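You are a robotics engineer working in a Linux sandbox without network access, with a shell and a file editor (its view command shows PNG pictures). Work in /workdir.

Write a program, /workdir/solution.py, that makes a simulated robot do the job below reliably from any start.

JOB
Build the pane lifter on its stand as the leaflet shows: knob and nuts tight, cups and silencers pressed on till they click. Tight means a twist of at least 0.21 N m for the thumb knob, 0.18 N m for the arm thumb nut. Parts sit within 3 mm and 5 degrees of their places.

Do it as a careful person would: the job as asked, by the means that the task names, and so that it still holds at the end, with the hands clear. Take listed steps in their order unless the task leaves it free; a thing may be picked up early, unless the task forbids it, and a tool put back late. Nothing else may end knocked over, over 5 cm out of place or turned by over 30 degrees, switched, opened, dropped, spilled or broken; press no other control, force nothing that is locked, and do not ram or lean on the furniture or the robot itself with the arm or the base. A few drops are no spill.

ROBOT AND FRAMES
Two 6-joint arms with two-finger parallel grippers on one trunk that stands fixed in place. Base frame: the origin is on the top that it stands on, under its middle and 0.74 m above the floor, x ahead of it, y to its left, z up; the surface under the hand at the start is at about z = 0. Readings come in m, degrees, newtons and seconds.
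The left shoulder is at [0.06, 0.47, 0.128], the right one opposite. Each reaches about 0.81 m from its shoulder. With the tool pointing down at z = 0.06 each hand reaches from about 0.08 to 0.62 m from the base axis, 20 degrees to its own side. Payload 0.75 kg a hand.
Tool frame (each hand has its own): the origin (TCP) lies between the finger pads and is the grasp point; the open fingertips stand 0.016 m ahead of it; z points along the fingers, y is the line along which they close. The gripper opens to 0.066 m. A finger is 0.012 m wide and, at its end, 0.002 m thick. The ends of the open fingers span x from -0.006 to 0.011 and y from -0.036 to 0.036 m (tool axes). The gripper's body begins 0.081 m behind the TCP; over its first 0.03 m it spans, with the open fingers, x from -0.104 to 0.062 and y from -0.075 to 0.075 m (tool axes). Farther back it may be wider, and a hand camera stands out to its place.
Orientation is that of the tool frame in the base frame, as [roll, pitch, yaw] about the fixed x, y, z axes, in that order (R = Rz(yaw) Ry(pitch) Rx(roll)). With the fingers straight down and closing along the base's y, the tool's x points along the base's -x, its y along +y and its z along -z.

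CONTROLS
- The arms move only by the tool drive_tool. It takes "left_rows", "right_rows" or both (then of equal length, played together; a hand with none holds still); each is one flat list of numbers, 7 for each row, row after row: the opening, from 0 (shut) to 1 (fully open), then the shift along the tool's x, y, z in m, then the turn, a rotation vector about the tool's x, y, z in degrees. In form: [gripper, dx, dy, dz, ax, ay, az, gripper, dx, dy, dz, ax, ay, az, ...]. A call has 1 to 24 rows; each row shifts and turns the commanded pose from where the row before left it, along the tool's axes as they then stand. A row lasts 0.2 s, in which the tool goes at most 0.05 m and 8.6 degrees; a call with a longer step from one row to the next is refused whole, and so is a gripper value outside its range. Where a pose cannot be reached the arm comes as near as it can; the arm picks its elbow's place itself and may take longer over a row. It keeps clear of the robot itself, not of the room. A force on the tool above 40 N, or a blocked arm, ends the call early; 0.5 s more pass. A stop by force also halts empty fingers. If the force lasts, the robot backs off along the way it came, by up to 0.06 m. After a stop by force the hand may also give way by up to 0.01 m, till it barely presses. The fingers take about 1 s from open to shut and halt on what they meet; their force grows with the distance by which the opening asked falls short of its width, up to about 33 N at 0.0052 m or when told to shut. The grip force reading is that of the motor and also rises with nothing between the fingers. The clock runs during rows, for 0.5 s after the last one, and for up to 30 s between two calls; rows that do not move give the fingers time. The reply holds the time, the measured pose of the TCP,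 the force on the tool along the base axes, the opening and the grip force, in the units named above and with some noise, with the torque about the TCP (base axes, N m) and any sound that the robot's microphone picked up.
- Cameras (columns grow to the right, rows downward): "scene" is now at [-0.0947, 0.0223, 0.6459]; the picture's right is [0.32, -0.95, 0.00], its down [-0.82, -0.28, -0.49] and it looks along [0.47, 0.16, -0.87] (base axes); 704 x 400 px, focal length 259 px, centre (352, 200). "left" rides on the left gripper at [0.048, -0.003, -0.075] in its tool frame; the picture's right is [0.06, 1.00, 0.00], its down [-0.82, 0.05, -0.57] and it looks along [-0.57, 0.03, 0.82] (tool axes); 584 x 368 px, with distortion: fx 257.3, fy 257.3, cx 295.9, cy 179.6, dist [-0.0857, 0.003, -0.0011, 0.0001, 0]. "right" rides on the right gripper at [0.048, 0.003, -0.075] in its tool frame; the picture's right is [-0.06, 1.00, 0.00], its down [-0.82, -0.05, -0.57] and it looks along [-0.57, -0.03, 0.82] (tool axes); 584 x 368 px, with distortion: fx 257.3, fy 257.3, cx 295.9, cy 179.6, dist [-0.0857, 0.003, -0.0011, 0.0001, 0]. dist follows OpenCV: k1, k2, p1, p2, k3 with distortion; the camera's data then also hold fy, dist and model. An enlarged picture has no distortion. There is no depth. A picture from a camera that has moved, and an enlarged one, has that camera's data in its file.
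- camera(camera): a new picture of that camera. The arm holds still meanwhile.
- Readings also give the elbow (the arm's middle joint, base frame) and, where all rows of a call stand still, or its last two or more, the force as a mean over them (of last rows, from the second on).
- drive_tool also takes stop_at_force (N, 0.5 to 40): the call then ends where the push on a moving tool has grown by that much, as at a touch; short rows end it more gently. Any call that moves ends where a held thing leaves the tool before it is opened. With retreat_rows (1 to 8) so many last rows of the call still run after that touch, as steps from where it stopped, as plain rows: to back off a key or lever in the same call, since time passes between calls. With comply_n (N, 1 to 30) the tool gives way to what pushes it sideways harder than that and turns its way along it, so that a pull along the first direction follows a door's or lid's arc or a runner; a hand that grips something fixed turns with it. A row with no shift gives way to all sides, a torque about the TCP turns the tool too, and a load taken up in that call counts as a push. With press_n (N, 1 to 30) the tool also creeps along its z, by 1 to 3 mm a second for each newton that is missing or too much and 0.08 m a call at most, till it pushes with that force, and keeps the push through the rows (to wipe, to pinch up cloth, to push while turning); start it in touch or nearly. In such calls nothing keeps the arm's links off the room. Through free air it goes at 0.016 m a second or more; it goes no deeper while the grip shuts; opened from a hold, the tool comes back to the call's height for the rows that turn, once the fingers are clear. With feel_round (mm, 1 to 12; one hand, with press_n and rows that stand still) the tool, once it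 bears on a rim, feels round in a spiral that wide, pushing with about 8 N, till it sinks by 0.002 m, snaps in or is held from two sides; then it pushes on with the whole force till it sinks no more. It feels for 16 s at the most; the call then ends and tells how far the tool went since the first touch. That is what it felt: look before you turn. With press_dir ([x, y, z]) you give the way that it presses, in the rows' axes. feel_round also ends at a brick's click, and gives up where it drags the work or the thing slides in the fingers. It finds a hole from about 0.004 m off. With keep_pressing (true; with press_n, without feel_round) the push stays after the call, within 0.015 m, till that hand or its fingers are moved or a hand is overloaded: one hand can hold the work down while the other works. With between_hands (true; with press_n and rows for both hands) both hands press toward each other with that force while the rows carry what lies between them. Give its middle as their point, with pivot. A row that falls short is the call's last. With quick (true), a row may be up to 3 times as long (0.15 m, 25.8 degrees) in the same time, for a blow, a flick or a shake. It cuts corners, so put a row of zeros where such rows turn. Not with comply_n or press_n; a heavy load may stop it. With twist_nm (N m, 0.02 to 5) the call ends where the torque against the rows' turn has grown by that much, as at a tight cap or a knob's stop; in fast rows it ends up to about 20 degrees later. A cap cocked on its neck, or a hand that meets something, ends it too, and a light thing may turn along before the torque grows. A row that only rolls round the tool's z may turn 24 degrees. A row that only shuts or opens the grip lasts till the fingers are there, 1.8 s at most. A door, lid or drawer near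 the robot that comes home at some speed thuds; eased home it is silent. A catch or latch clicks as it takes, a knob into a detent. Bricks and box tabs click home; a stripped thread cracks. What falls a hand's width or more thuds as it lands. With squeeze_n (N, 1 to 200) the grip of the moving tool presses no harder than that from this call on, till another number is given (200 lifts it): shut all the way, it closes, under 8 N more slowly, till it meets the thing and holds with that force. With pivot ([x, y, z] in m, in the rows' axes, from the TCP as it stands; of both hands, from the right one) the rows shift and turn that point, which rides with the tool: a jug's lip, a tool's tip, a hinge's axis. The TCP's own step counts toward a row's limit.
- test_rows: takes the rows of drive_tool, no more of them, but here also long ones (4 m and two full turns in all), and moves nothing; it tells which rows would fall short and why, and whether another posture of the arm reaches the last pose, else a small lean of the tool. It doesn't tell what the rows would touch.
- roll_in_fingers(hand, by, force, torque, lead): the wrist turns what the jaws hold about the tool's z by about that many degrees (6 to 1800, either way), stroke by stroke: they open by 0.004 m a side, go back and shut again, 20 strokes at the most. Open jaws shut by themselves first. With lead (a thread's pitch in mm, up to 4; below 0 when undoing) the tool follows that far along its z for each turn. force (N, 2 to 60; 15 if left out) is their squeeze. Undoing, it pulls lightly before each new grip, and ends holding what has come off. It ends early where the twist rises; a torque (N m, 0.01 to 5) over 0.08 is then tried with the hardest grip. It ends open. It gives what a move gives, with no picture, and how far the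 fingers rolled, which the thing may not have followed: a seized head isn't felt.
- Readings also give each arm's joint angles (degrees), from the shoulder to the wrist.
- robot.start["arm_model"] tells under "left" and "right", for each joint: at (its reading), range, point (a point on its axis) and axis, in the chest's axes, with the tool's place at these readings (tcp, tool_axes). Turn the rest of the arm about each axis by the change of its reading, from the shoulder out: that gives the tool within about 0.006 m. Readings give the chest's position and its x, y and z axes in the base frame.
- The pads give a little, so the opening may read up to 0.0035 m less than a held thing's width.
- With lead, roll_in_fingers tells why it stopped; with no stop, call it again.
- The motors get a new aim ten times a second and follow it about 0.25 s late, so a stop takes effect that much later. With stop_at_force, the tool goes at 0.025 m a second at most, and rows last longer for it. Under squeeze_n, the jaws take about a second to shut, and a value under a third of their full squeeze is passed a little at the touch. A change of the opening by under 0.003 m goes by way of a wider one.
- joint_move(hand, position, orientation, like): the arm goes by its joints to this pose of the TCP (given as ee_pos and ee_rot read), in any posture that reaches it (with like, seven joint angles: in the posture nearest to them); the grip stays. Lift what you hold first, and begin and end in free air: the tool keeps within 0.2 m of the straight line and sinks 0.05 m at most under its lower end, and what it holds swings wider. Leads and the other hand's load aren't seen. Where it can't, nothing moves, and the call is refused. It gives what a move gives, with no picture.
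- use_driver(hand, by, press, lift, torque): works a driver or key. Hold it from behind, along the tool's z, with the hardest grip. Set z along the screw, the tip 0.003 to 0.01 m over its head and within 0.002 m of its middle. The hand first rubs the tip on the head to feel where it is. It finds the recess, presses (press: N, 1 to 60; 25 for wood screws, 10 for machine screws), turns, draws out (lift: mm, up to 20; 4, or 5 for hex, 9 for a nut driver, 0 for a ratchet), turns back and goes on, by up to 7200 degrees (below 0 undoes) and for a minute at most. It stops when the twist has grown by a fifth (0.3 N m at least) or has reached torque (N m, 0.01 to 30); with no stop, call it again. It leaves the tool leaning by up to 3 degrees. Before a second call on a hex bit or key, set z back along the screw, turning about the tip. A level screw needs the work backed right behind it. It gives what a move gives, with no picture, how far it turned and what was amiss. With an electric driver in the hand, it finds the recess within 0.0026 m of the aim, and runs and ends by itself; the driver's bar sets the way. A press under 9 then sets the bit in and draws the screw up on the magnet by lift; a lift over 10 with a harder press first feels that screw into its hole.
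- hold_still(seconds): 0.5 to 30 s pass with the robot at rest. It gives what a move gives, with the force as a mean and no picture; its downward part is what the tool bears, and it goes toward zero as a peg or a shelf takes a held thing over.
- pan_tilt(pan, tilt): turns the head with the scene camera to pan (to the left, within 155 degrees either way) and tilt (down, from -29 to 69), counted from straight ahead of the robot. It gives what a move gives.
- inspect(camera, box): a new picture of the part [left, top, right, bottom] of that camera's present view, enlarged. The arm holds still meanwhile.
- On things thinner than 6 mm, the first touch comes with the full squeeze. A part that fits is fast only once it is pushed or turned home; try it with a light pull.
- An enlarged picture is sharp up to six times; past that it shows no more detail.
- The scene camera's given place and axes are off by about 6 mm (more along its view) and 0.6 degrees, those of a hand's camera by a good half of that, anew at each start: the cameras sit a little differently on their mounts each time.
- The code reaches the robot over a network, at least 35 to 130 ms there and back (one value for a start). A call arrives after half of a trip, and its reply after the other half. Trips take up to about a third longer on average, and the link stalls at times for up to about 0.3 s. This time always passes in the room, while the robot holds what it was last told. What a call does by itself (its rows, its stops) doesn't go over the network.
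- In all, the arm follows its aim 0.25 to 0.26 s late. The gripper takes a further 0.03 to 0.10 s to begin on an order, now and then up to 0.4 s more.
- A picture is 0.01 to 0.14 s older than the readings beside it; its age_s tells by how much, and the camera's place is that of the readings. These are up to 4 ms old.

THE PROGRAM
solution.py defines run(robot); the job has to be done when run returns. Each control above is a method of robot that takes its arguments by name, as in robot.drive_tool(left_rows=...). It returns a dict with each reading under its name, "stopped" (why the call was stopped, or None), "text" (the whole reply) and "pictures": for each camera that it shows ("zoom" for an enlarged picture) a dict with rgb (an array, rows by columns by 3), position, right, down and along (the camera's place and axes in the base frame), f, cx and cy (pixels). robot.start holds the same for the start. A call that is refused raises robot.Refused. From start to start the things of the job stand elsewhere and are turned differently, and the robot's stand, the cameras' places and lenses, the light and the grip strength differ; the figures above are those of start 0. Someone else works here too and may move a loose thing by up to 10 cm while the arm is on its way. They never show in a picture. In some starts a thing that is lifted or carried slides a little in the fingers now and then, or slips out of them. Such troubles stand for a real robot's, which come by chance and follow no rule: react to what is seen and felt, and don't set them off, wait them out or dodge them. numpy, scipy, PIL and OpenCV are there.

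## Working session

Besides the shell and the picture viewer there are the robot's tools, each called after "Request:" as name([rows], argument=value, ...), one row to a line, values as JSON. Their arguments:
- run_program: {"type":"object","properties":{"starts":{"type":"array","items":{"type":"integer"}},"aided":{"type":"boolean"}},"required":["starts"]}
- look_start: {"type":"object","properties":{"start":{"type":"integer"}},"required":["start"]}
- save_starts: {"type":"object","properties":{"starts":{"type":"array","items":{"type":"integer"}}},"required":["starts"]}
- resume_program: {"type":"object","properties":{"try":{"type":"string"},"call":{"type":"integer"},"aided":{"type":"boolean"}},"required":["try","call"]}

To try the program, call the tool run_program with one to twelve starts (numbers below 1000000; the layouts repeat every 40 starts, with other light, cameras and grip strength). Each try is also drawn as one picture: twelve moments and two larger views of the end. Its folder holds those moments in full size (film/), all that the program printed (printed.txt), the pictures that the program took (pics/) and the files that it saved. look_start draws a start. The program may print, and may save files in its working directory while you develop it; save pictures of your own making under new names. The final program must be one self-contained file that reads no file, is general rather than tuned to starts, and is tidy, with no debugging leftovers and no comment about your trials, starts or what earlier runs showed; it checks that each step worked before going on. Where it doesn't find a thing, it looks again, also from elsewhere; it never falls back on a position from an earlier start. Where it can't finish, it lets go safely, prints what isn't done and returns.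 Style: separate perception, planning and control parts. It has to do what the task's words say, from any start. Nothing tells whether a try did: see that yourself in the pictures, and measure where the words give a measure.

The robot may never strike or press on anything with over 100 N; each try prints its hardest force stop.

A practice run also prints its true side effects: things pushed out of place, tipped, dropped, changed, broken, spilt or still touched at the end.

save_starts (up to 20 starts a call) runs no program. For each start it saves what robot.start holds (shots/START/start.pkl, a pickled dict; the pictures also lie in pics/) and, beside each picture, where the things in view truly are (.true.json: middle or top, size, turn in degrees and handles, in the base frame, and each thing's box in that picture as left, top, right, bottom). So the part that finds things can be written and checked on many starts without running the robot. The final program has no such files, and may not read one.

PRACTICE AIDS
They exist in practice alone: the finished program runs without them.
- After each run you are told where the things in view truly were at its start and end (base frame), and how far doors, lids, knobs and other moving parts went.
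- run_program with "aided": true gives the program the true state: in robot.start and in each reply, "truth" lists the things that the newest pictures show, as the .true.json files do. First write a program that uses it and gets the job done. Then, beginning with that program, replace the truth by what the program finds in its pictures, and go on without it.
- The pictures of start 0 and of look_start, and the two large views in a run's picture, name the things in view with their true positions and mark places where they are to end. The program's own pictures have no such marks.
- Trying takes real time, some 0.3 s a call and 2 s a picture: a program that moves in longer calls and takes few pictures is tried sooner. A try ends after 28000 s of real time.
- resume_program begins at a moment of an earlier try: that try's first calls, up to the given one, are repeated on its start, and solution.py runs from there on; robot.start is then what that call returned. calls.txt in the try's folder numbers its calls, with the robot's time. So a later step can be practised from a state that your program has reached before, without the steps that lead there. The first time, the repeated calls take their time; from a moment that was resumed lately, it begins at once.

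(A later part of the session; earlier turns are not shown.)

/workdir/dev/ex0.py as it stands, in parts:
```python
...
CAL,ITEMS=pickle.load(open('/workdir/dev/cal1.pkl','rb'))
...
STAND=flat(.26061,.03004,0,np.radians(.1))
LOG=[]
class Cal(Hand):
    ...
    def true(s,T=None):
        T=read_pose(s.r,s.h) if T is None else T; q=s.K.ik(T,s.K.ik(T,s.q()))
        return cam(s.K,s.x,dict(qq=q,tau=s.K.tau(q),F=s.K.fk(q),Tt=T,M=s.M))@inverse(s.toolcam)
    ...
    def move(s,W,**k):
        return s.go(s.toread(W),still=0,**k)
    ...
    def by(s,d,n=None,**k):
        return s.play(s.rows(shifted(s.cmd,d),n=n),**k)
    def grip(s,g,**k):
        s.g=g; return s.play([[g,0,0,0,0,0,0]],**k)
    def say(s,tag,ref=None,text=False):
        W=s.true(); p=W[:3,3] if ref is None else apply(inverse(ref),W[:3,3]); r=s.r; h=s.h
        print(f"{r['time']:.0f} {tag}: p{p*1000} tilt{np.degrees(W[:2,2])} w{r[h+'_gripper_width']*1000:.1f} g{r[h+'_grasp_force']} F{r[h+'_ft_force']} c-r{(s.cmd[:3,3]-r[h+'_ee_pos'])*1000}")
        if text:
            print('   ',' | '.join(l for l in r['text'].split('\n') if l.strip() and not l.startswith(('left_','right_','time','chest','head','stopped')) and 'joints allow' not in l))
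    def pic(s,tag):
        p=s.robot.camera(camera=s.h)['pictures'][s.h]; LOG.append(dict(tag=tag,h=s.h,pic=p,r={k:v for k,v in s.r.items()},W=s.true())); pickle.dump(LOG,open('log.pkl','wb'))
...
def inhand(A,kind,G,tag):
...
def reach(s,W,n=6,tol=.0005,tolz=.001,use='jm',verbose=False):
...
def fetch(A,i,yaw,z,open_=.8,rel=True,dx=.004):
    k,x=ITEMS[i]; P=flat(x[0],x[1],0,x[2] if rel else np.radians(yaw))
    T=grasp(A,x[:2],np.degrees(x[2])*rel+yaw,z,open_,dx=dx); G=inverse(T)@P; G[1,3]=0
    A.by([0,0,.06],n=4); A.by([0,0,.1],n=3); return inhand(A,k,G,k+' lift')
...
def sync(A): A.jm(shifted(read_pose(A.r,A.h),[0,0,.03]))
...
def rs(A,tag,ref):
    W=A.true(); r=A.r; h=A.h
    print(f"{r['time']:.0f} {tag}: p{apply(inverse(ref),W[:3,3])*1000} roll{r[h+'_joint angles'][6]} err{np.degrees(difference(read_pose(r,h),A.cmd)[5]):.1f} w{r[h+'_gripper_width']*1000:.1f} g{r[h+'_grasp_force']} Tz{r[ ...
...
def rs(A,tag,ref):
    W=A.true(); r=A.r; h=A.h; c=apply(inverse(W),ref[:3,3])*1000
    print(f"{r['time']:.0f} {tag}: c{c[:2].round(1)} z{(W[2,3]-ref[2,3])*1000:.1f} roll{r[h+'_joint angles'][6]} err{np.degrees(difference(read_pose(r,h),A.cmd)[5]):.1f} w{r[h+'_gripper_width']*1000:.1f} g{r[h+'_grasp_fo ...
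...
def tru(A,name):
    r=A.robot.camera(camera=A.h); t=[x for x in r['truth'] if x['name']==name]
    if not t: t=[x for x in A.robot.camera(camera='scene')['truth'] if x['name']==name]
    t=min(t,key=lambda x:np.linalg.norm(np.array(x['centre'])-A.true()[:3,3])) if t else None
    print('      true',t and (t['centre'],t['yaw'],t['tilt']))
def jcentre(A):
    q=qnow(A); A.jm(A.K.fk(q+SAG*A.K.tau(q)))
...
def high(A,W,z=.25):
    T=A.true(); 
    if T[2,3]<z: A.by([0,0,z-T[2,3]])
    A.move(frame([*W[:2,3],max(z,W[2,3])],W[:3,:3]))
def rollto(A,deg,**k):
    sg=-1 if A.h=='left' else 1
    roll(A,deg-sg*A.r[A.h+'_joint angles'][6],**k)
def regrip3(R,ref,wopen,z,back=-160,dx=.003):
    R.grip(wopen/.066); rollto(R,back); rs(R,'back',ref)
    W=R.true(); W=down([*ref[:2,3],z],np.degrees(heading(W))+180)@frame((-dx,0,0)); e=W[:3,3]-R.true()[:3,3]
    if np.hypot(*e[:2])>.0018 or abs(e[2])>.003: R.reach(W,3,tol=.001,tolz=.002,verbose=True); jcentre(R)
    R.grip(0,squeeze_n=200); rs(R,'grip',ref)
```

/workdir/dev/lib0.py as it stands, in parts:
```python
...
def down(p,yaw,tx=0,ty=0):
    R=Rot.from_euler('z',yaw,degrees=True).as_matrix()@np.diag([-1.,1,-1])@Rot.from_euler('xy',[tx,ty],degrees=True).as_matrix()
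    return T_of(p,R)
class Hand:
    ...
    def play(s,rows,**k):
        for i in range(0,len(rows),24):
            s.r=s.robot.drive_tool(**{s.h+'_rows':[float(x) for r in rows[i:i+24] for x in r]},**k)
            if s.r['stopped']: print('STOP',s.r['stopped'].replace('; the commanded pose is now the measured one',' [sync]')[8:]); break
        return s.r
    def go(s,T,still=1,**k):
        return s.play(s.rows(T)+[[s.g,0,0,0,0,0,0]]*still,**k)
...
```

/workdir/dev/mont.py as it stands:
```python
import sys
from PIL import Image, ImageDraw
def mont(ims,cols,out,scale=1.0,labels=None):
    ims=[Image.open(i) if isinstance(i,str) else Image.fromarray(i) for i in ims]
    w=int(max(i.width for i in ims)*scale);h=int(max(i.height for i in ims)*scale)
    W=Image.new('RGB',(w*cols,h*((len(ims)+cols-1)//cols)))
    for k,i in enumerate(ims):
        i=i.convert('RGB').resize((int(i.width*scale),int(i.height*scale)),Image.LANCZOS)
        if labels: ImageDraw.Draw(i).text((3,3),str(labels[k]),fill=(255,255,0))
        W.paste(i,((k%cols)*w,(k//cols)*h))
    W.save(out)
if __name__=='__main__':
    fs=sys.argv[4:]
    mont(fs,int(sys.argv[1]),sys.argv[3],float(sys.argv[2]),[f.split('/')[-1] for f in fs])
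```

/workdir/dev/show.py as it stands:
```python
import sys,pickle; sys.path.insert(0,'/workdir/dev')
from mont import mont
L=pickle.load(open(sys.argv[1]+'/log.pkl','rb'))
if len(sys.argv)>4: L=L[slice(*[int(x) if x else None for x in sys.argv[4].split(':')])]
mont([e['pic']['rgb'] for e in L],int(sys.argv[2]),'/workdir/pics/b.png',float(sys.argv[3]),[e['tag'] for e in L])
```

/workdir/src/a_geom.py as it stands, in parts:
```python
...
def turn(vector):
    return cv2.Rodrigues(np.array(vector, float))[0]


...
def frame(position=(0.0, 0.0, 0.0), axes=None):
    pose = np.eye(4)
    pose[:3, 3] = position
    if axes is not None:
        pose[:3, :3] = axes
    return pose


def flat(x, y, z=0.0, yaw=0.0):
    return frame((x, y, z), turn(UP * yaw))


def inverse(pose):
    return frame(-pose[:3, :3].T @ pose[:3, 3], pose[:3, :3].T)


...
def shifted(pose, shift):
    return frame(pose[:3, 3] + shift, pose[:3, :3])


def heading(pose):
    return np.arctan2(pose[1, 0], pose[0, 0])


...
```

Request:
resume_program(try="runs/024_start1", call=227, aided=true)

```text
start 1: the program ran to its end; ended at 356 s after 21 calls; force stops 0; side effects: pl nut1 is still touched; picture: runs/025_start1/film.png
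truly, at the start (base frame, m): main beam middle [0.052, 0.273, 0.018], turned -113.0 degrees; vacuum ejector middle [0.431, 0.462, 0.011], turned 52.0 degrees; cross arm middle [0.225, 0.225, 0.025], turned 98.0 degrees; buffer sleeve middle [0.279, -0.322, 0.012], turned 124.0 degrees; buffer sleeve middle [0.118, -0.034, 0.012], turned 125.0 degrees; cross arm middle [0.353, 0.363, 0.025], turned -94.0 degrees; buffer sleeve middle [0.204, -0.439, 0.012], turned 6.0 degrees; buffer sleeve middle [0.382, -0.407, 0.012], turned -171.0 degrees; thumb knob middle [0.202, -0.09, 0.01], turned 177.0 degrees; arm thumb nut middle [0.515, -0.304, 0.008], turned -133.0 degrees; exhaust silencer middle [0.318, -0.071, 0.016], turned 79.0 degrees; bellows suction cup middle [0.144, 0.045, 0.016], turned 131.0 degrees; bellows suction cup middle [0.382, 0.04, 0.016], turned 131.0 degrees; arm thumb nut middle [0.1, -0.107, 0.008], turned -178.0 degrees; exhaust silencer middle [0.214, -0.204, 0.016], turned 110.0 degrees; bellows suction cup middle [0.413, -0.099, 0.016], turned -44.0 degrees
truly, at the end (base frame, m): main beam middle [0.26, 0.029, 0.068], turned -90.0 degrees; vacuum ejector middle [0.26, 0.03, 0.073], turned -88.0 degrees; cross arm middle [0.198, 0.088, 0.053], turned 168.0 degrees; buffer sleeve middle [0.279, -0.322, 0.012], turned 124.0 degrees; buffer sleeve middle [0.118, -0.034, 0.012], turned 125.0 degrees; cross arm middle [0.353, 0.363, 0.025], turned -94.0 degrees; buffer sleeve middle [0.204, -0.439, 0.012], turned 6.0 degrees; buffer sleeve middle [0.382, -0.407, 0.012], turned -171.0 degrees; thumb knob middle [0.26, 0.03, 0.093], turned -176.0 degrees; arm thumb nut middle [0.515, -0.304, 0.008], turned -133.0 degrees; exhaust silencer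 middle [0.318, -0.071, 0.016], turned 79.0 degrees; bellows suction cup middle [0.139, 0.045, 0.017], turned 134.0 degrees; bellows suction cup middle [0.382, 0.04, 0.016], turned 131.0 degrees; exhaust silencer middle [0.214, -0.204, 0.016], turned 110.0 degrees; bellows suction cup middle [0.413, -0.099, 0.016], turned -44.0 degrees; bellows suction cup middle [0.131, -0.332, 0.016], turned 94.0 degrees
a 343.4 [ 0.1  -0.11  0.2 ] [([0.198, 0.088, 0.053], 79), ([0.353, 0.363, 0.025], 0)] []
b 344.8 [ 0.1  -0.12  0.22] [([0.198, 0.088, 0.053], 79), ([0.353, 0.363, 0.025], 0)] []
c 345.8 [ 0.1  -0.11  0.23] [([0.198, 0.088, 0.053], 79), ([0.353, 0.363, 0.025], 0)] []
m0.25 347.4 [ 0.14 -0.05  0.17] [([0.198, 0.088, 0.053], 79), ([0.353, 0.363, 0.025], 0)] []
m0.5 348.6 [0.18 0.01 0.18] [([0.198, 0.088, 0.053], 79), ([0.353, 0.363, 0.025], 0)] []
m0.75 349.9 [0.22 0.06 0.18] [([0.198, 0.088, 0.053], 79), ([0.353, 0.363, 0.025], 0)] []
m1 351.2 [0.26 0.12 0.19] [([0.198, 0.088, 0.053], 79), ([0.353, 0.363, 0.025], 0)] []
z0.12 352.4 [0.26 0.13 0.22] [([0.198, 0.088, 0.053], 79), ([0.353, 0.363, 0.025], 0)] []
z0.09 353.6 [0.26 0.13 0.19] [([0.198, 0.088, 0.053], 79), ([0.353, 0.363, 0.025], 0)] []
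z0.06 354.8 [0.26 0.13 0.16] [([0.198, 0.088, 0.053], 79), ([0.353, 0.363, 0.025], 0)] []
z0.035 356.0 [0.26 0.13 0.13] [([0.198, 0.088, 0.053], 79), ([0.353, 0.363, 0.025], 0)] []
```

```bash
cd /workdir; cat > solution.py <<'EOF'
import sys; sys.path.insert(0,'/workdir/dev')
from ex0 import *
def where(A,tag):
    r=A.robot.camera(camera='scene'); LOG.append(dict(tag=tag,pic=r['pictures']['scene'])); pickle.dump(LOG,open('log.pkl','wb'))
    print(tag,A.r['time'],A.true()[:3,3],[(x['centre'],x['tilt']) for x in r['truth'] if x['name']=='cross arm'][:1],[(k,A.r[k]) for k in A.r if not k.startswith(('left','right','chest','head','pict','text','time','stopped','truth','arm_m'))])
def run(robot):
    L,R=Cal(robot,'left'),Cal(robot,'right'); where(L,'a'); sync(L); where(L,'b'); sync(R); high(L,down([.15,0,.25],-60)); where(L,'c')
    A=L; k,x=ITEMS[13]; sh=np.array([.06,.47]); az=np.arctan2(*(x[:2]-sh)[::-1])
    W=down([x[0],x[1],.008],np.degrees(az),0,-15)@frame((-.004,0,-.015))
    A.g=.6; A.move(shifted(W,[0,0,.08])); where(L,'d'); print(A.r['text']); A.reach(shifted(W,[0,0,.03]),1); where(L,'e'); A.reach(shifted(W,[0,0,.008]),1); where(L,'f')
EOF
```

```text
(no output)
```

Request:
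resume_program(try="runs/022_start1", call=211, aided=true)

```text
start 1: the program ran to its end; ended at 335 s after 13 calls; force stops 0; side effects: none; picture: runs/026_start1/film.png
truly, at the start (base frame, m): main beam middle [0.052, 0.273, 0.018], turned -113.0 degrees; vacuum ejector middle [0.431, 0.462, 0.011], turned 52.0 degrees; cross arm middle [0.225, 0.225, 0.025], turned 98.0 degrees; buffer sleeve middle [0.279, -0.322, 0.012], turned 124.0 degrees; buffer sleeve middle [0.118, -0.034, 0.012], turned 125.0 degrees; cross arm middle [0.353, 0.363, 0.025], turned -94.0 degrees; buffer sleeve middle [0.204, -0.439, 0.012], turned 6.0 degrees; buffer sleeve middle [0.382, -0.407, 0.012], turned -171.0 degrees; thumb knob middle [0.202, -0.09, 0.01], turned 177.0 degrees; arm thumb nut middle [0.515, -0.304, 0.008], turned -133.0 degrees; exhaust silencer middle [0.318, -0.071, 0.016], turned 79.0 degrees; bellows suction cup middle [0.144, 0.045, 0.016], turned 131.0 degrees; bellows suction cup middle [0.382, 0.04, 0.016], turned 131.0 degrees; arm thumb nut middle [0.1, -0.107, 0.008], turned -178.0 degrees; exhaust silencer middle [0.214, -0.204, 0.016], turned 110.0 degrees; bellows suction cup middle [0.413, -0.099, 0.016], turned -44.0 degrees
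truly, at the end (base frame, m): main beam middle [0.26, 0.029, 0.068], turned -90.0 degrees; vacuum ejector middle [0.26, 0.03, 0.073], turned -88.0 degrees; cross arm middle [0.198, 0.088, 0.053], turned 168.0 degrees; buffer sleeve middle [0.279, -0.322, 0.012], turned 124.0 degrees; buffer sleeve middle [0.118, -0.034, 0.012], turned 125.0 degrees; cross arm middle [0.353, 0.363, 0.025], turned -94.0 degrees; buffer sleeve middle [0.204, -0.439, 0.012], turned 6.0 degrees; buffer sleeve middle [0.382, -0.407, 0.012], turned -171.0 degrees; thumb knob middle [0.26, 0.03, 0.093], turned -176.0 degrees; arm thumb nut middle [0.515, -0.304, 0.008], turned -133.0 degrees; exhaust silencer middle [0.318, -0.071, 0.016], turned 79.0 degrees; bellows suction cup middle [0.139, 0.045, 0.017], turned 134.0 degrees; bellows suction cup middle [0.382, 0.04, 0.016], turned 131.0 degrees; exhaust silencer middle [0.214, -0.204, 0.016], turned 110.0 degrees; bellows suction cup middle [0.413, -0.099, 0.016], turned -44.0 degrees; bellows suction cup middle [0.131, -0.332, 0.016], turned 94.0 degrees
a 324.7 [0.25 0.13 0.16] [([0.198, 0.088, 0.053], 79)] []
b 325.9 [0.25 0.13 0.18] [([0.198, 0.088, 0.053], 79)] []
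c 330.4 [0.15 0.   0.24] [([0.198, 0.088, 0.053], 79)] []
d 332.4 [ 0.1 -0.1  0.1] [([0.198, 0.088, 0.053], 79)] []
time: 332.4
left_ee_pos: [0.0947, -0.1143, 0.0997]
left_ee_rot: [176.7, 16.1, 89.9]
left_ft_force: [-0.2, 1.3, 4.6]
left_ft_torque: [0.28, -0.05, 0.02]
left_gripper_width: 0.0394
left_grasp_force: 0.1
left_joint angles: [87.5, 38.0, 0.0, 58.9, -2.8, 66.9, -1.5]
left_elbow: [0.07, 0.2398, 0.3272]
right_ee_pos: [0.2478, -0.3043, 0.1942]
right_ee_rot: [-178.3, -1.7, -179.8]
right_ft_force: [1.0, 0.5, -4.1]
right_ft_torque: [0.14, -0.15, -0.03]
right_gripper_width: 0.0464
right_grasp_force: 0.0
right_joint angles: [41.5, -18.5, 0.0, 115.7, -0.1, 85.3, 41.3]
right_elbow: [0.0325, -0.497, 0.4278]
left joints allow a turn about the tool's z of: [170.0, -170.0]
chest position: [-0.0001, 0.0001, 0.128]
chest axes: [[1.0, 0.0, 0.0], [0.0, 1.0, 0.0], [0.0, 0.0, 1.0]]
head pan, tilt: [7.5, 67.0]
e 333.7 [ 0.1  -0.11  0.05] [([0.198, 0.088, 0.053], 79)] []
f 334.9 [ 0.1  -0.11  0.03] [([0.198, 0.088, 0.053], 79)] []
```

```bash
cd /workdir; cat > solution.py <<'EOF'
import sys; sys.path.insert(0,'/workdir/dev')
from ex0 import *
def run(robot):
    L=Cal(robot,'left'); L.g=0; print(robot.start['text'][:1500]); L.say('a',STAND@flat(0,.098,.062)); L.pic('a'); tru(L,'cross arm')
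    L.grip(.55); L.pic('b'); tru(L,'cross arm'); L.by([0,0,.07],n=4); L.pic('c'); tru(L,'cross arm')
EOF
ls runs/024_start1/pics | tail -30
```

```text
269_left.json
269_left.png
276_left.json
276_left.png
278_left.json
278_left.png
279_left.json
279_left.png
281_left.json
281_left.png
285_left.json
285_left.png
297_left.json
297_left.png
298_left.json
298_left.png
318_left.json
318_left.png
319_left.json
319_left.png
330_left.json
330_left.png
331_left.json
331_left.png
```

Request:
resume_program(try="runs/026_start1", call=208, aided=true)

```text
start 1: the program ran to its end; ended at 326 s after 8 calls; force stops 0; side effects: none; picture: runs/027_start1/film.png
truly, at the start (base frame, m): main beam middle [0.052, 0.273, 0.018], turned -113.0 degrees; vacuum ejector middle [0.431, 0.462, 0.011], turned 52.0 degrees; cross arm middle [0.225, 0.225, 0.025], turned 98.0 degrees; buffer sleeve middle [0.279, -0.322, 0.012], turned 124.0 degrees; buffer sleeve middle [0.118, -0.034, 0.012], turned 125.0 degrees; cross arm middle [0.353, 0.363, 0.025], turned -94.0 degrees; buffer sleeve middle [0.204, -0.439, 0.012], turned 6.0 degrees; buffer sleeve middle [0.382, -0.407, 0.012], turned -171.0 degrees; thumb knob middle [0.202, -0.09, 0.01], turned 177.0 degrees; arm thumb nut middle [0.515, -0.304, 0.008], turned -133.0 degrees; exhaust silencer middle [0.318, -0.071, 0.016], turned 79.0 degrees; bellows suction cup middle [0.144, 0.045, 0.016], turned 131.0 degrees; bellows suction cup middle [0.382, 0.04, 0.016], turned 131.0 degrees; arm thumb nut middle [0.1, -0.107, 0.008], turned -178.0 degrees; exhaust silencer middle [0.214, -0.204, 0.016], turned 110.0 degrees; bellows suction cup middle [0.413, -0.099, 0.016], turned -44.0 degrees
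truly, at the end (base frame, m): main beam middle [0.26, 0.029, 0.068], turned -90.0 degrees; vacuum ejector middle [0.26, 0.03, 0.073], turned -88.0 degrees; cross arm middle [0.22, 0.089, 0.065], turned 165.0 degrees; buffer sleeve middle [0.279, -0.322, 0.012], turned 124.0 degrees; buffer sleeve middle [0.118, -0.034, 0.012], turned 125.0 degrees; cross arm middle [0.353, 0.363, 0.025], turned -94.0 degrees; buffer sleeve middle [0.204, -0.439, 0.012], turned 6.0 degrees; buffer sleeve middle [0.382, -0.407, 0.012], turned -171.0 degrees; thumb knob middle [0.26, 0.03, 0.093], turned -176.0 degrees; arm thumb nut middle [0.515, -0.304, 0.008], turned -133.0 degrees; exhaust silencer middle [0.318, -0.071, 0.016], turned 79.0 degrees; bellows suction cup middle [0.144, 0.045, 0.016], turned 131.0 degrees; bellows suction cup middle [0.382, 0.04, 0.016], turned 131.0 degrees; arm thumb nut middle [0.1, -0.107, 0.008], turned -178.0 degrees; exhaust silencer middle [0.214, -0.204, 0.016], turned 110.0 degrees; bellows suction cup middle [0.413, -0.099, 0.016], turned -44.0 degrees
time: 322.0
left_ee_pos: [0.2557, 0.1145, 0.1081]
left_ee_rot: [-175.8, 3.7, 175.8]
left_ft_force: [4.6, -9.8, 11.0]
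left_mean force: [1.64, -1.75, 9.78]
left_ft_torque: [0.08, -0.01, 0.01]
left_gripper_width: 0.0235
left_grasp_force: 27.5
left_joint angles: [61.6, 9.2, 0.0, 101.9, -0.9, 63.4, 57.6]
left_elbow: [0.1104, 0.3764, 0.4176]
right_ee_pos: [0.2489, -0.3034, 0.1706]
right_ee_rot: [-179.2, -0.7, -179.8]
right_ft_force: [1.8, 2.4, -0.2]
right_mean force: [2.19, 1.98, -0.33]
right_ft_torque: [0.03, -0.07, 0.01]
right_gripper_width: 0.0462
right_grasp_force: 0.0
right_joint angles: [41.5, -18.4, 0.0, 120.1, -0.1, 79.3, 41.3]
right_elbow: [0.0304, -0.4958, 0.4308]
left joints allow a turn about the tool's z of: [230.0, -110.0]
the left tool went since the first touch: [-0.0096, -0.0001, -0.0002]
chest position: [-0.0001, 0.0001, 0.128]
chest axes: [[1.0, 0.0, 0.0001], [0.0, 1.0, 0.0], [-0.0001, 0.0, 1.0]]
head pan, tilt: [7.5, 67.0]
322 a: p[-1.16 -4.79 44.33] tilt[ 0.75 -3.34] w23.5 g27.5 F[4.6, -9.8, 11.0] c-r[0. 0. 0.]
      true ([0.256, 0.123, 0.112], 89.0, 6)
      true ([0.224, 0.082, 0.064], -177.0, 78)
      true ([0.22, 0.089, 0.065], 165.0, 72)
```

```bash
cd /workdir; python3 dev/show.py runs/027_start1 3 0.8
```

```text
(no output)
```

View /workdir/pics/b.png

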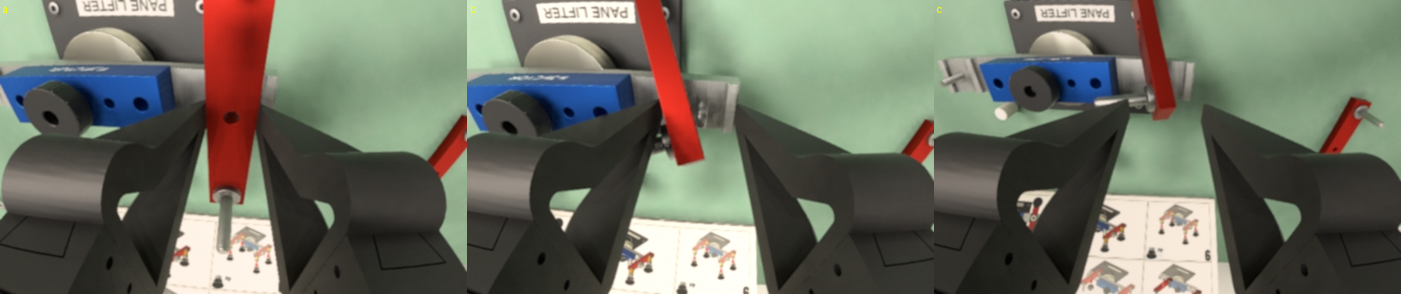

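```bash
cd /workdir; cat >> dev/ex0.py <<'EOF'
def extra(A): return [(k,A.r[k]) for k in A.r if not k.startswith(('left','right','chest','head','pict','text','time','stopped','truth','arm_m'))]
def descend(A,W,zs,tag=''):
    out=[]
    for z in zs:
        e=A.reach(shifted(W,[0,0,z/1000]),1)[-1]; out.append('%g:(%.1f %.1f %.1f)'%(z,*e))
        if extra(A): out.append(str(extra(A)))
    print('  desc',tag,' '.join(out))
def ontop(A,W):
    A.reach(shifted(W,[0,0,.0]),verbose=True)
EOF
cat > solution.py <<'EOF'
import sys; sys.path.insert(0,'/workdir/dev')
from ex0 import *
def run(robot):
    L,R=Cal(robot,'left'),Cal(robot,'right'); L.g=0; sync(L); sync(R)
    G=inverse(down([0,0,.021],-90)@frame((-.004,0,0))); G=inhand(L,'ar',G,'again')
    P=STAND@flat(0,.098,.062,np.pi/2); W=P@inverse(G)
    descend(L,W,[45,35]); L.reach(shifted(W,[0,0,.027]),verbose=True); L.pic('hover'); tru(L,'cross arm')
    descend(L,W,[24,22,20,18,15,10,5,2,0,-2]); L.pic('in'); tru(L,'cross arm')
    R.go(down([.3,-.15,.2],60))
    G=fetch(R,10,90,.015+.013,.5,rel=False)
    P=STAND@flat(0,-.0412,.084-.009,np.pi/2); W=P@inverse(G); high(R,W,.2)
    descend(R,W,[45,25]); R.reach(shifted(W,[0,0,.012]),verbose=True); R.pic('si hover'); tru(R,'exhaust silencer')
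    descend(R,W,[9,7,5,3,1,-1,-3]); R.pic('si in'); tru(R,'exhaust silencer')
EOF
```

```text
(no output)
```

Request:
resume_program(try="runs/027_start1", call=208, aided=true)

```text
start 1: the program crashed; ended at 351 s after 32 calls; force stops 0; side effects: pl beam is still touched; pl arm0 is still touched; pl silencer0 is still touched; picture: runs/028_start1/film.png
truly, at the start (base frame, m): main beam middle [0.052, 0.273, 0.018], turned -113.0 degrees; vacuum ejector middle [0.431, 0.462, 0.011], turned 52.0 degrees; cross arm middle [0.225, 0.225, 0.025], turned 98.0 degrees; buffer sleeve middle [0.279, -0.322, 0.012], turned 124.0 degrees; buffer sleeve middle [0.118, -0.034, 0.012], turned 125.0 degrees; cross arm middle [0.353, 0.363, 0.025], turned -94.0 degrees; buffer sleeve middle [0.204, -0.439, 0.012], turned 6.0 degrees; buffer sleeve middle [0.382, -0.407, 0.012], turned -171.0 degrees; thumb knob middle [0.202, -0.09, 0.01], turned 177.0 degrees; arm thumb nut middle [0.515, -0.304, 0.008], turned -133.0 degrees; exhaust silencer middle [0.318, -0.071, 0.016], turned 79.0 degrees; bellows suction cup middle [0.144, 0.045, 0.016], turned 131.0 degrees; bellows suction cup middle [0.382, 0.04, 0.016], turned 131.0 degrees; arm thumb nut middle [0.1, -0.107, 0.008], turned -178.0 degrees; exhaust silencer middle [0.214, -0.204, 0.016], turned 110.0 degrees; bellows suction cup middle [0.413, -0.099, 0.016], turned -44.0 degrees
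truly, at the end (base frame, m): main beam middle [0.26, 0.029, 0.068], turned -90.0 degrees; vacuum ejector middle [0.26, 0.031, 0.073], turned -88.0 degrees; cross arm middle [0.259, 0.127, 0.087], turned 90.0 degrees; buffer sleeve middle [0.279, -0.322, 0.012], turned 124.0 degrees; buffer sleeve middle [0.118, -0.034, 0.012], turned 125.0 degrees; cross arm middle [0.353, 0.363, 0.025], turned -94.0 degrees; buffer sleeve middle [0.204, -0.439, 0.012], turned 6.0 degrees; buffer sleeve middle [0.382, -0.407, 0.012], turned -171.0 degrees; thumb knob middle [0.26, 0.03, 0.093], turned -176.0 degrees; arm thumb nut middle [0.515, -0.304, 0.008], turned -133.0 degrees; exhaust silencer middle [0.264, -0.013, 0.181], turned 79.0 degrees; bellows suction cup middle [0.144, 0.045, 0.016], turned 131.0 degrees; bellows suction cup middle [0.382, 0.04, 0.016], turned 131.0 degrees; arm thumb nut middle [0.1, -0.107, 0.008], turned -178.0 degrees; exhaust silencer middle [0.214, -0.204, 0.016], turned 110.0 degrees; bellows suction cup middle [0.413, -0.099, 0.016], turned -44.0 degrees
  again inhand q0.72 origin [ 0.76 -0.04 -0.99] rot [-0.22  6.01  0.42]
  desc  45:(-0.7 -0.5 -1.3) 35:(-0.4 -0.1 -0.7)
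  reach 0.4/-0.5
      true ([0.259, 0.128, 0.114], 90.0, 1)
  desc  24:(-0.5 0.0 0.1) 22:(0.3 -0.7 -0.5) 20:(-0.2 -0.6 0.9) 18:(-0.0 -1.0 0.4) 15:(-0.1 -0.9 -0.0) 10:(-0.3 -0.8 0.8) 5:(-0.5 -0.7 0.4) 2:(-0.5 -0.7 0.5) 0:(-0.2 -0.8 1.3) -2:(-0.3 -1.0 1.8)
      true ([0.259, 0.127, 0.087], 90.0, 1)
  reach 0.2/0.5
346 shut: p[-0.71  4.28 27.6 ] tilt[-0.1  0.1] w15.0 g27.1 F[-1.9, -2.0, 3.8] c-r[1.51 0.63 3.19]
  si lift inhand q0.91 origin [ 0.94 -0.4  -0.36] rot [-0.21  0.53 -0.01]
Traceback (most recent call last):
  File "solution.py", line 12, in run
    descend(R,W,[45,25]); R.reach(shifted(W,[0,0,.012]),verbose=True); R.pic('si hover'); tru(R,'exhaust silencer')
    ~~~~~~~^^^^^^^^^^^^^
  File "/workdir/dev/ex0.py", line 169, in descend
    e=A.reach(shifted(W,[0,0,z/1000]),1)[-1]; out.append('%g:(%.1f %.1f %.1f)'%(z,*e))
      ~~~~~~~^^^^^^^^^^^^^^^^^^^^^^^^^^^
  File "/workdir/dev/ex0.py", line 77, in reach
    if use=='jm': jm(s,s.K.fk(aim))
                  ~~^^^^^^^^^^^^^^^
  File "/workdir/dev/ex0.py", line 66, in jm
    s.r=s.robot.joint_move(hand=s.h,position=[float(x) for x in T[:3,3]],orientation=[float(x) for x in Rotation.from_matrix(T[:3,:3]).as_euler('xyz',degrees=True)]); s.cmd=T.copy()
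        ~~~~~~~~~~~~~~~~~~^^^^^^^^^^^^^^^^^^^^^^^^^^^^^^^^^^^^^^^^^^^^^^^^^^^^^^^^^^^^^^^^^^^^^^^^^^^^^^^^^^^^^^^^^^^^^^^^^^^^^^^^^^^^^^^^^^^^^^^^^^^^^^^^^^^^^^^^^^^
Refused: it found no way there; nothing moved
```

```bash
cd /workdir; python3 dev/show.py runs/028_start1 3 0.8
```

```text
(no output)
```

View /workdir/pics/b.png

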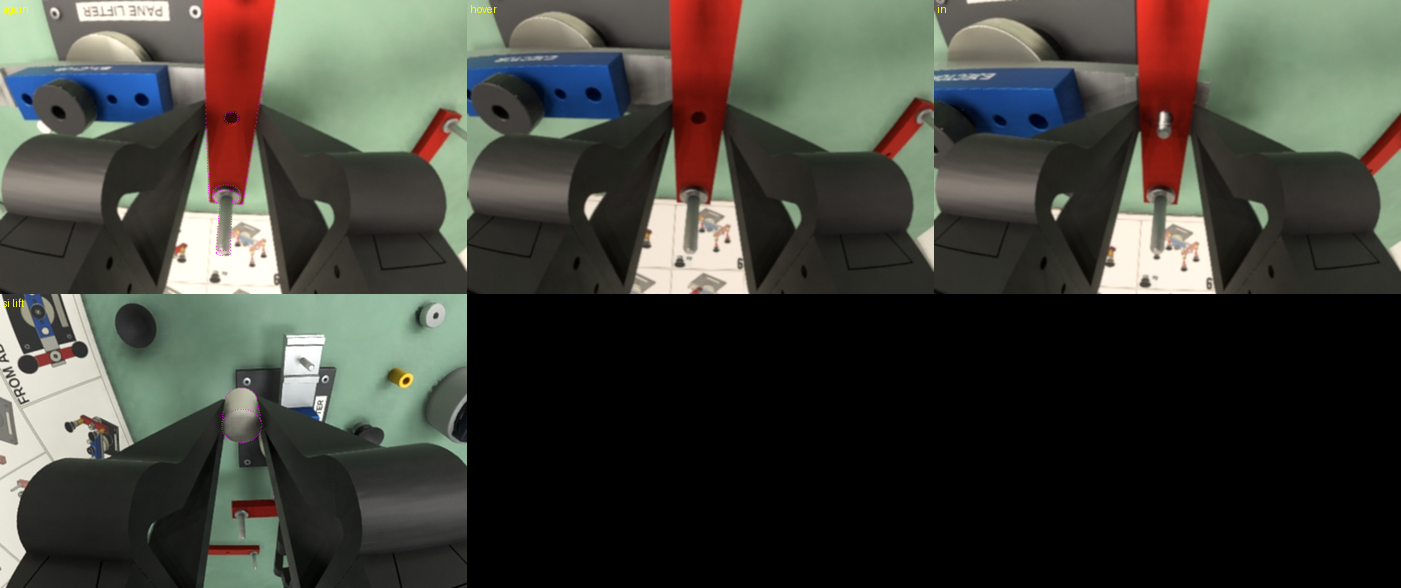

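```bash
cd /workdir; tail -5 runs/028_start1/calls.txt; cat > solution.py <<'EOF'
import sys; sys.path.insert(0,'/workdir/dev')
from ex0 import *
def run(robot):
    L,R=Cal(robot,'left'),Cal(robot,'right'); R.g=0; L.grip(.55); sync(L); L.by([0,0,.08]); L.go(down([.25,.33,.22],0)); sync(R)
    G=inverse(down([0,0,.028],90)@frame((-.004,0,0))); G=inhand(R,'si',G,'again')
    P=STAND@flat(0,-.0412,.084-.009,0); G=G@frame((0,0,0),turn([0,0,np.pi/2+heading(P@inverse(G))*0]))
    for a in np.arange(4)*np.pi/2:
        W=P@flat(0,0,0,a)@inverse(G)
        if W[1,0]<-.9: break
    descend(R,W,[45,25]); R.reach(shifted(W,[0,0,.012]),verbose=True); R.pic('si hover'); tru(R,'exhaust silencer')
    descend(R,W,[9,7,5,3,1,-1,-3]); R.pic('si in'); tru(R,'exhaust silencer')
    for n in (5,10,15,20):
        R.play([[0,0,0,0,0,0,0]]*10,press_n=n); R.say('press %d'%n,flat(*W[:3,3]),True); print(extra(R)); tru(R,'exhaust silencer')
    R.pic('pressed')
EOF
```

```text
235 347.5 s drive_tool
236 348.7 s drive_tool
237 348.9 s camera
238 350.0 s drive_tool
239 351.1 s drive_tool
```

Request:
resume_program(try="runs/028_start1", call=239, aided=true)

```text
start 1: the program ran to its end; ended at 379 s after 29 calls; force stops 0; side effects: pl silencer0 is still touched; picture: runs/029_start1/film.png
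truly, at the start (base frame, m): main beam middle [0.052, 0.273, 0.018], turned -113.0 degrees; vacuum ejector middle [0.431, 0.462, 0.011], turned 52.0 degrees; cross arm middle [0.225, 0.225, 0.025], turned 98.0 degrees; buffer sleeve middle [0.279, -0.322, 0.012], turned 124.0 degrees; buffer sleeve middle [0.118, -0.034, 0.012], turned 125.0 degrees; cross arm middle [0.353, 0.363, 0.025], turned -94.0 degrees; buffer sleeve middle [0.204, -0.439, 0.012], turned 6.0 degrees; buffer sleeve middle [0.382, -0.407, 0.012], turned -171.0 degrees; thumb knob middle [0.202, -0.09, 0.01], turned 177.0 degrees; arm thumb nut middle [0.515, -0.304, 0.008], turned -133.0 degrees; exhaust silencer middle [0.318, -0.071, 0.016], turned 79.0 degrees; bellows suction cup middle [0.144, 0.045, 0.016], turned 131.0 degrees; bellows suction cup middle [0.382, 0.04, 0.016], turned 131.0 degrees; arm thumb nut middle [0.1, -0.107, 0.008], turned -178.0 degrees; exhaust silencer middle [0.214, -0.204, 0.016], turned 110.0 degrees; bellows suction cup middle [0.413, -0.099, 0.016], turned -44.0 degrees
truly, at the end (base frame, m): main beam middle [0.26, 0.029, 0.068], turned -90.0 degrees; vacuum ejector middle [0.26, 0.031, 0.073], turned -88.0 degrees; cross arm middle [0.259, 0.127, 0.087], turned 90.0 degrees; buffer sleeve middle [0.279, -0.322, 0.012], turned 124.0 degrees; buffer sleeve middle [0.118, -0.034, 0.012], turned 125.0 degrees; cross arm middle [0.353, 0.363, 0.025], turned -94.0 degrees; buffer sleeve middle [0.204, -0.439, 0.012], turned 6.0 degrees; buffer sleeve middle [0.382, -0.407, 0.012], turned -171.0 degrees; thumb knob middle [0.26, 0.03, 0.093], turned -176.0 degrees; arm thumb nut middle [0.515, -0.304, 0.008], turned -133.0 degrees; exhaust silencer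 middle [0.261, -0.01, 0.091], turned 79.0 degrees; bellows suction cup middle [0.144, 0.045, 0.016], turned 131.0 degrees; bellows suction cup middle [0.382, 0.04, 0.016], turned 131.0 degrees; arm thumb nut middle [0.1, -0.107, 0.008], turned -178.0 degrees; exhaust silencer middle [0.214, -0.204, 0.016], turned 110.0 degrees; bellows suction cup middle [0.413, -0.099, 0.016], turned -44.0 degrees
  again inhand q0.73 origin [ 0.4  -0.5   0.15] rot [0.54 1.69 0.01]
  desc  45:(-0.1 0.4 0.7) 25:(-0.4 -0.2 2.4)
  reach 0.3/-0.3
      true ([0.261, -0.011, 0.102], 79.0, 1)
  desc  9:(0.4 -0.6 -0.8) 7:(0.0 -0.3 -1.8) 5:(-0.3 0.4 0.4) 3:(-0.1 0.2 0.3) 1:(-0.4 0.2 0.4) -1:(-0.4 0.5 0.5) [('heard', 'snap')] -3:(-0.3 0.4 2.4)
      true ([0.261, -0.011, 0.091], 79.0, 2)
370 press 5: p[-0.45  0.44 -0.59] tilt[-0.57  1.73] w14.8 g27.2 F[1.4, 3.8, 8.3] c-r[ 2.14 -0.03  3.58]
    
[]
      true ([0.261, -0.011, 0.091], 79.0, 2)
373 press 10: p[-0.43  0.43 -0.67] tilt[-0.38  2.03] w14.8 g26.5 F[2.1, 4.8, 14.7] c-r[ 2.14 -0.03  3.68]
    
[]
      true ([0.261, -0.011, 0.091], 79.0, 2)
376 press 15: p[-0.39  0.63 -0.71] tilt[-0.19  2.54] w14.8 g26.9 F[-0.8, 1.6, 18.9] c-r[ 2.14 -0.23  3.78]
    
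[]
      true ([0.261, -0.01, 0.091], 80.0, 0)
378 press 20: p[-0.44  0.92 -1.58] tilt[0.   2.95] w14.8 g27.1 F[-2.4, -2.1, 22.8] c-r[ 2.24 -0.53  4.68]
    
[]
      true ([0.261, -0.01, 0.091], 79.0, 0)
```

```bash
cd /workdir; python3 dev/show.py runs/029_start1 2 1.0
```

```text
(no output)
```

View /workdir/pics/b.png

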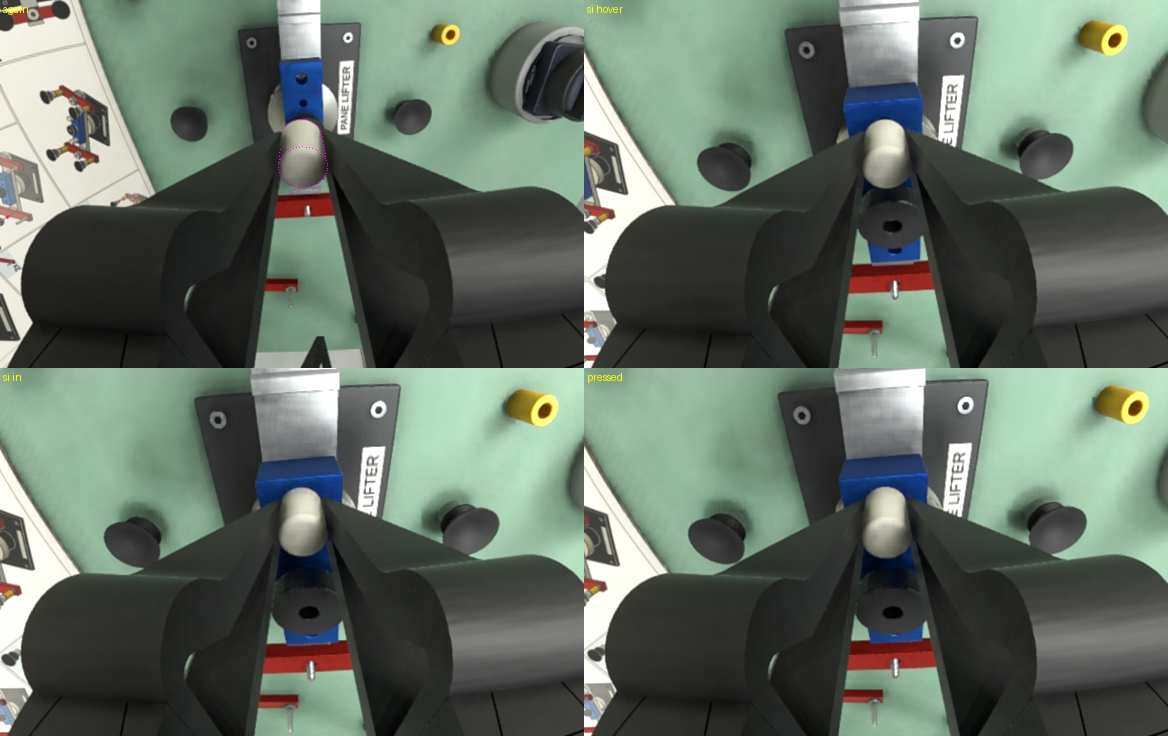

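```bash
cd /workdir; tail -3 runs/029_start1/calls.txt; cat > solution.py <<'EOF'
import sys; sys.path.insert(0,'/workdir/dev')
from ex0 import *
def run(robot):
    L,R=Cal(robot,'left'),Cal(robot,'right'); R.grip(.45); sync(R); R.by([0,0,.06]); R.go(down([.25,-.33,.2],0)); sync(L); high(L,down([.15,0.05,.22],-60),.22)
    A=L; k,x=ITEMS[13]; az=np.arctan2(x[1]-.47,x[0]-.06); P=flat(x[0],x[1],0,az)
    W=down([x[0],x[1],.008],np.degrees(az),0,-15)@frame((-.004,0,-.015))
    A.g=.6; A.move(shifted(W,[0,0,.06])); A.reach(shifted(W,[0,0,.03]),1); A.reach(shifted(W,[0,0,.008]),1); A.reach(W,verbose=True,tol=.0007); A.grip(0); G=inverse(A.true())@P; G[1,3]=0
    A.by([0,0,.04],n=4); A.by([0,.06,.14],n=4); sync(A); G=inhand(A,k,G,'nut')
    P=STAND@flat(0,.098,.074,np.radians(-60)); W=P@inverse(G); high(L,W,.2)
    descend(L,W,[45,25]); L.reach(shifted(W,[0,0,.015]),verbose=True); L.pic('hover'); descend(L,W,[12,10,8,6,4,2]); L.pic('in'); tru(L,'arm thumb nut')
    L.grip(.6); tru(L,'arm thumb nut'); sync(L); ref=STAND@flat(0,.098,.074+.006)
    z=ref[2,3]+.021; L.reach(down([*ref[:2,3],z+.02],-60+165),1); L.pic('rest'); L.reach(down([*ref[:2,3],z],-60+165)@frame((-.003,0,0)),verbose=True); jcentre(L); L.grip(0); rs(L,'grip',ref)
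    for i in range(16):
        rollto(L,160,twist_nm=.1); rs(L,'turn',ref)
        if L.r['stopped']: break
        z-=.0009; regrip3(L,ref,.036,z)
    tru(L,'arm thumb nut'); L.pic('end')
EOF
```

```text
266 378.5 s drive_tool
267 378.7 s camera
268 378.8 s camera
```

Request:
resume_program(try="runs/029_start1", call=266, aided=true)

```text
start 1: the program ran to its end; ended at 494 s after 72 calls; force stops 1, the hardest at 40 N; side effects: pl nut1 is still touched; picture: runs/030_start1/film.png
truly, at the start (base frame, m): main beam middle [0.052, 0.273, 0.018], turned -113.0 degrees; vacuum ejector middle [0.431, 0.462, 0.011], turned 52.0 degrees; cross arm middle [0.225, 0.225, 0.025], turned 98.0 degrees; buffer sleeve middle [0.279, -0.322, 0.012], turned 124.0 degrees; buffer sleeve middle [0.118, -0.034, 0.012], turned 125.0 degrees; cross arm middle [0.353, 0.363, 0.025], turned -94.0 degrees; buffer sleeve middle [0.204, -0.439, 0.012], turned 6.0 degrees; buffer sleeve middle [0.382, -0.407, 0.012], turned -171.0 degrees; thumb knob middle [0.202, -0.09, 0.01], turned 177.0 degrees; arm thumb nut middle [0.515, -0.304, 0.008], turned -133.0 degrees; exhaust silencer middle [0.318, -0.071, 0.016], turned 79.0 degrees; bellows suction cup middle [0.144, 0.045, 0.016], turned 131.0 degrees; bellows suction cup middle [0.382, 0.04, 0.016], turned 131.0 degrees; arm thumb nut middle [0.1, -0.107, 0.008], turned -178.0 degrees; exhaust silencer middle [0.214, -0.204, 0.016], turned 110.0 degrees; bellows suction cup middle [0.413, -0.099, 0.016], turned -44.0 degrees
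truly, at the end (base frame, m): main beam middle [0.26, 0.029, 0.068], turned -90.0 degrees; vacuum ejector middle [0.26, 0.031, 0.073], turned -88.0 degrees; cross arm middle [0.259, 0.127, 0.087], turned 90.0 degrees; buffer sleeve middle [0.279, -0.322, 0.012], turned 124.0 degrees; buffer sleeve middle [0.118, -0.034, 0.012], turned 125.0 degrees; cross arm middle [0.353, 0.363, 0.025], turned -94.0 degrees; buffer sleeve middle [0.204, -0.439, 0.012], turned 6.0 degrees; buffer sleeve middle [0.382, -0.407, 0.012], turned -171.0 degrees; thumb knob middle [0.26, 0.03, 0.093], turned -176.0 degrees; arm thumb nut middle [0.515, -0.304, 0.008], turned -133.0 degrees; exhaust silencer middle [0.261, -0.011, 0.09], turned 79.0 degrees; bellows suction cup middle [0.144, 0.045, 0.016], turned 131.0 degrees; bellows suction cup middle [0.382, 0.04, 0.016], turned 131.0 degrees; arm thumb nut middle [0.26, 0.126, 0.082], turned 180.0 degrees; exhaust silencer middle [0.214, -0.204, 0.016], turned 110.0 degrees; bellows suction cup middle [0.413, -0.099, 0.016], turned -44.0 degrees
 40 N')] 2:(-0.9 -0.9 3.2) [('stops so far', '1, the hardest at 40 N')]
      true ([0.26, 0.126, 0.088], -153.0, 0)
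      true ([0.26, 0.126, 0.088], -153.0, 0)
  reach 0.7/-2.1 1.4/0.5 0.6/-0.5 0.7/-1.3 0.6/-1.2 0.8/-0.5
423 grip: c[4.2 1.2] z20.7 roll162.9 err0.1 w24.0 g27.5 Tz-0.02 ('stops so far', '1, the hardest at 40 N')
429 turn: c[3.7 1.1] z20.9 roll-159.3 err0.7 w24.1 g27.1 Tz0.03 ('stops so far', '1, the hardest at 40 N')
433 back: c[2.  0.4] z20.9 roll159.5 err-0.3 w36.0 g0.0 Tz-0.02 ('stops so far', '1, the hardest at 40 N')
434 grip: c[2.5 1.1] z21.0 roll160.1 err0.3 w24.0 g26.8 Tz0.02 ('stops so far', '1, the hardest at 40 N')
438 turn: c[2.1 1. ] z20.5 roll-159.5 err0.7 w23.6 g26.9 Tz0.01 ('stops so far', '1, the hardest at 40 N')
442 back: c[2.9 0.3] z20.6 roll159.7 err-0.2 w35.7 g0.1 Tz0.04 ('stops so far', '1, the hardest at 40 N')
444 grip: c[2.9 1.2] z20.5 roll159.8 err-0.0 w24.2 g26.9 Tz0.02 ('stops so far', '1, the hardest at 40 N')
449 turn: c[2.7 1.1] z20.5 roll-159.5 err0.4 w23.8 g26.8 Tz-0.07 ('stops so far', '1, the hardest at 40 N')
454 back: c[3.3 0.6] z20.7 roll159.7 err-0.1 w35.8 g0.0 Tz0.03 ('stops so far', '1, the hardest at 40 N')
455 grip: c[3.  1.2] z20.6 roll159.8 err0.1 w24.0 g27.5 Tz0.02 ('stops so far', '1, the hardest at 40 N')
460 turn: c[2.8 1.1] z20.3 roll-159.8 err0.2 w24.2 g27.3 Tz0.04 ('stops so far', '1, the hardest at 40 N')
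464 back: c[3.1 0.2] z20.6 roll159.7 err-0.1 w35.9 g0.0 Tz0.01 ('stops so far', '1, the hardest at 40 N')
  reach 1.2/0.2 0.5/-0.7
468 grip: c[3.  1.1] z16.8 roll159.3 err0.1 w24.1 g26.9 Tz0.01 ('stops so far', '1, the hardest at 40 N')
473 turn: c[2.8 1.3] z16.7 roll-159.7 err0.3 w23.9 g26.7 Tz-0.02 ('stops so far', '1, the hardest at 40 N')
478 back: c[2.5 0.1] z16.9 roll159.0 err-0.7 w35.8 g0.0 Tz-0.04 ('stops so far', '1, the hardest at 40 N')
479 grip: c[2.5 1.1] z17.0 roll159.3 err-0.3 w24.1 g26.8 Tz-0.04 ('stops so far', '1, the hardest at 40 N')
485 turn: c[2.5 1.2] z16.8 roll-159.2 err0.3 w24.0 g27.3 Tz0.05 ('stops so far', '1, the hardest at 40 N')
489 back: c[2.2 0.5] z17.1 roll159.9 err-0.3 w36.0 g0.1 Tz0.02 ('stops so far', '1, the hardest at 40 N')
490 grip: c[2.5 1.1] z16.9 roll160.0 err-0.2 w24.1 g26.8 Tz0.03 ('stops so far', '1, the hardest at 40 N')
STOP in row 13 (left hand): the torque grew by the amount asked [sync]
494 turn: c[-0.9  1.3] z17.2 roll-84.7 err0.0 w24.0 g27.0 Tz-0.2 ('stops so far', '1, the hardest at 40 N')
      true ([0.26, 0.126, 0.082], 180.0, 0)
```

```bash
cd /workdir; python3 dev/show.py runs/030_start1 3 0.8; tail -5 runs/030_start1/calls.txt
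```

```text
334 489.1 s drive_tool
335 490.4 s drive_tool
336 493.6 s drive_tool
337 493.7 s camera
338 493.9 s camera
```

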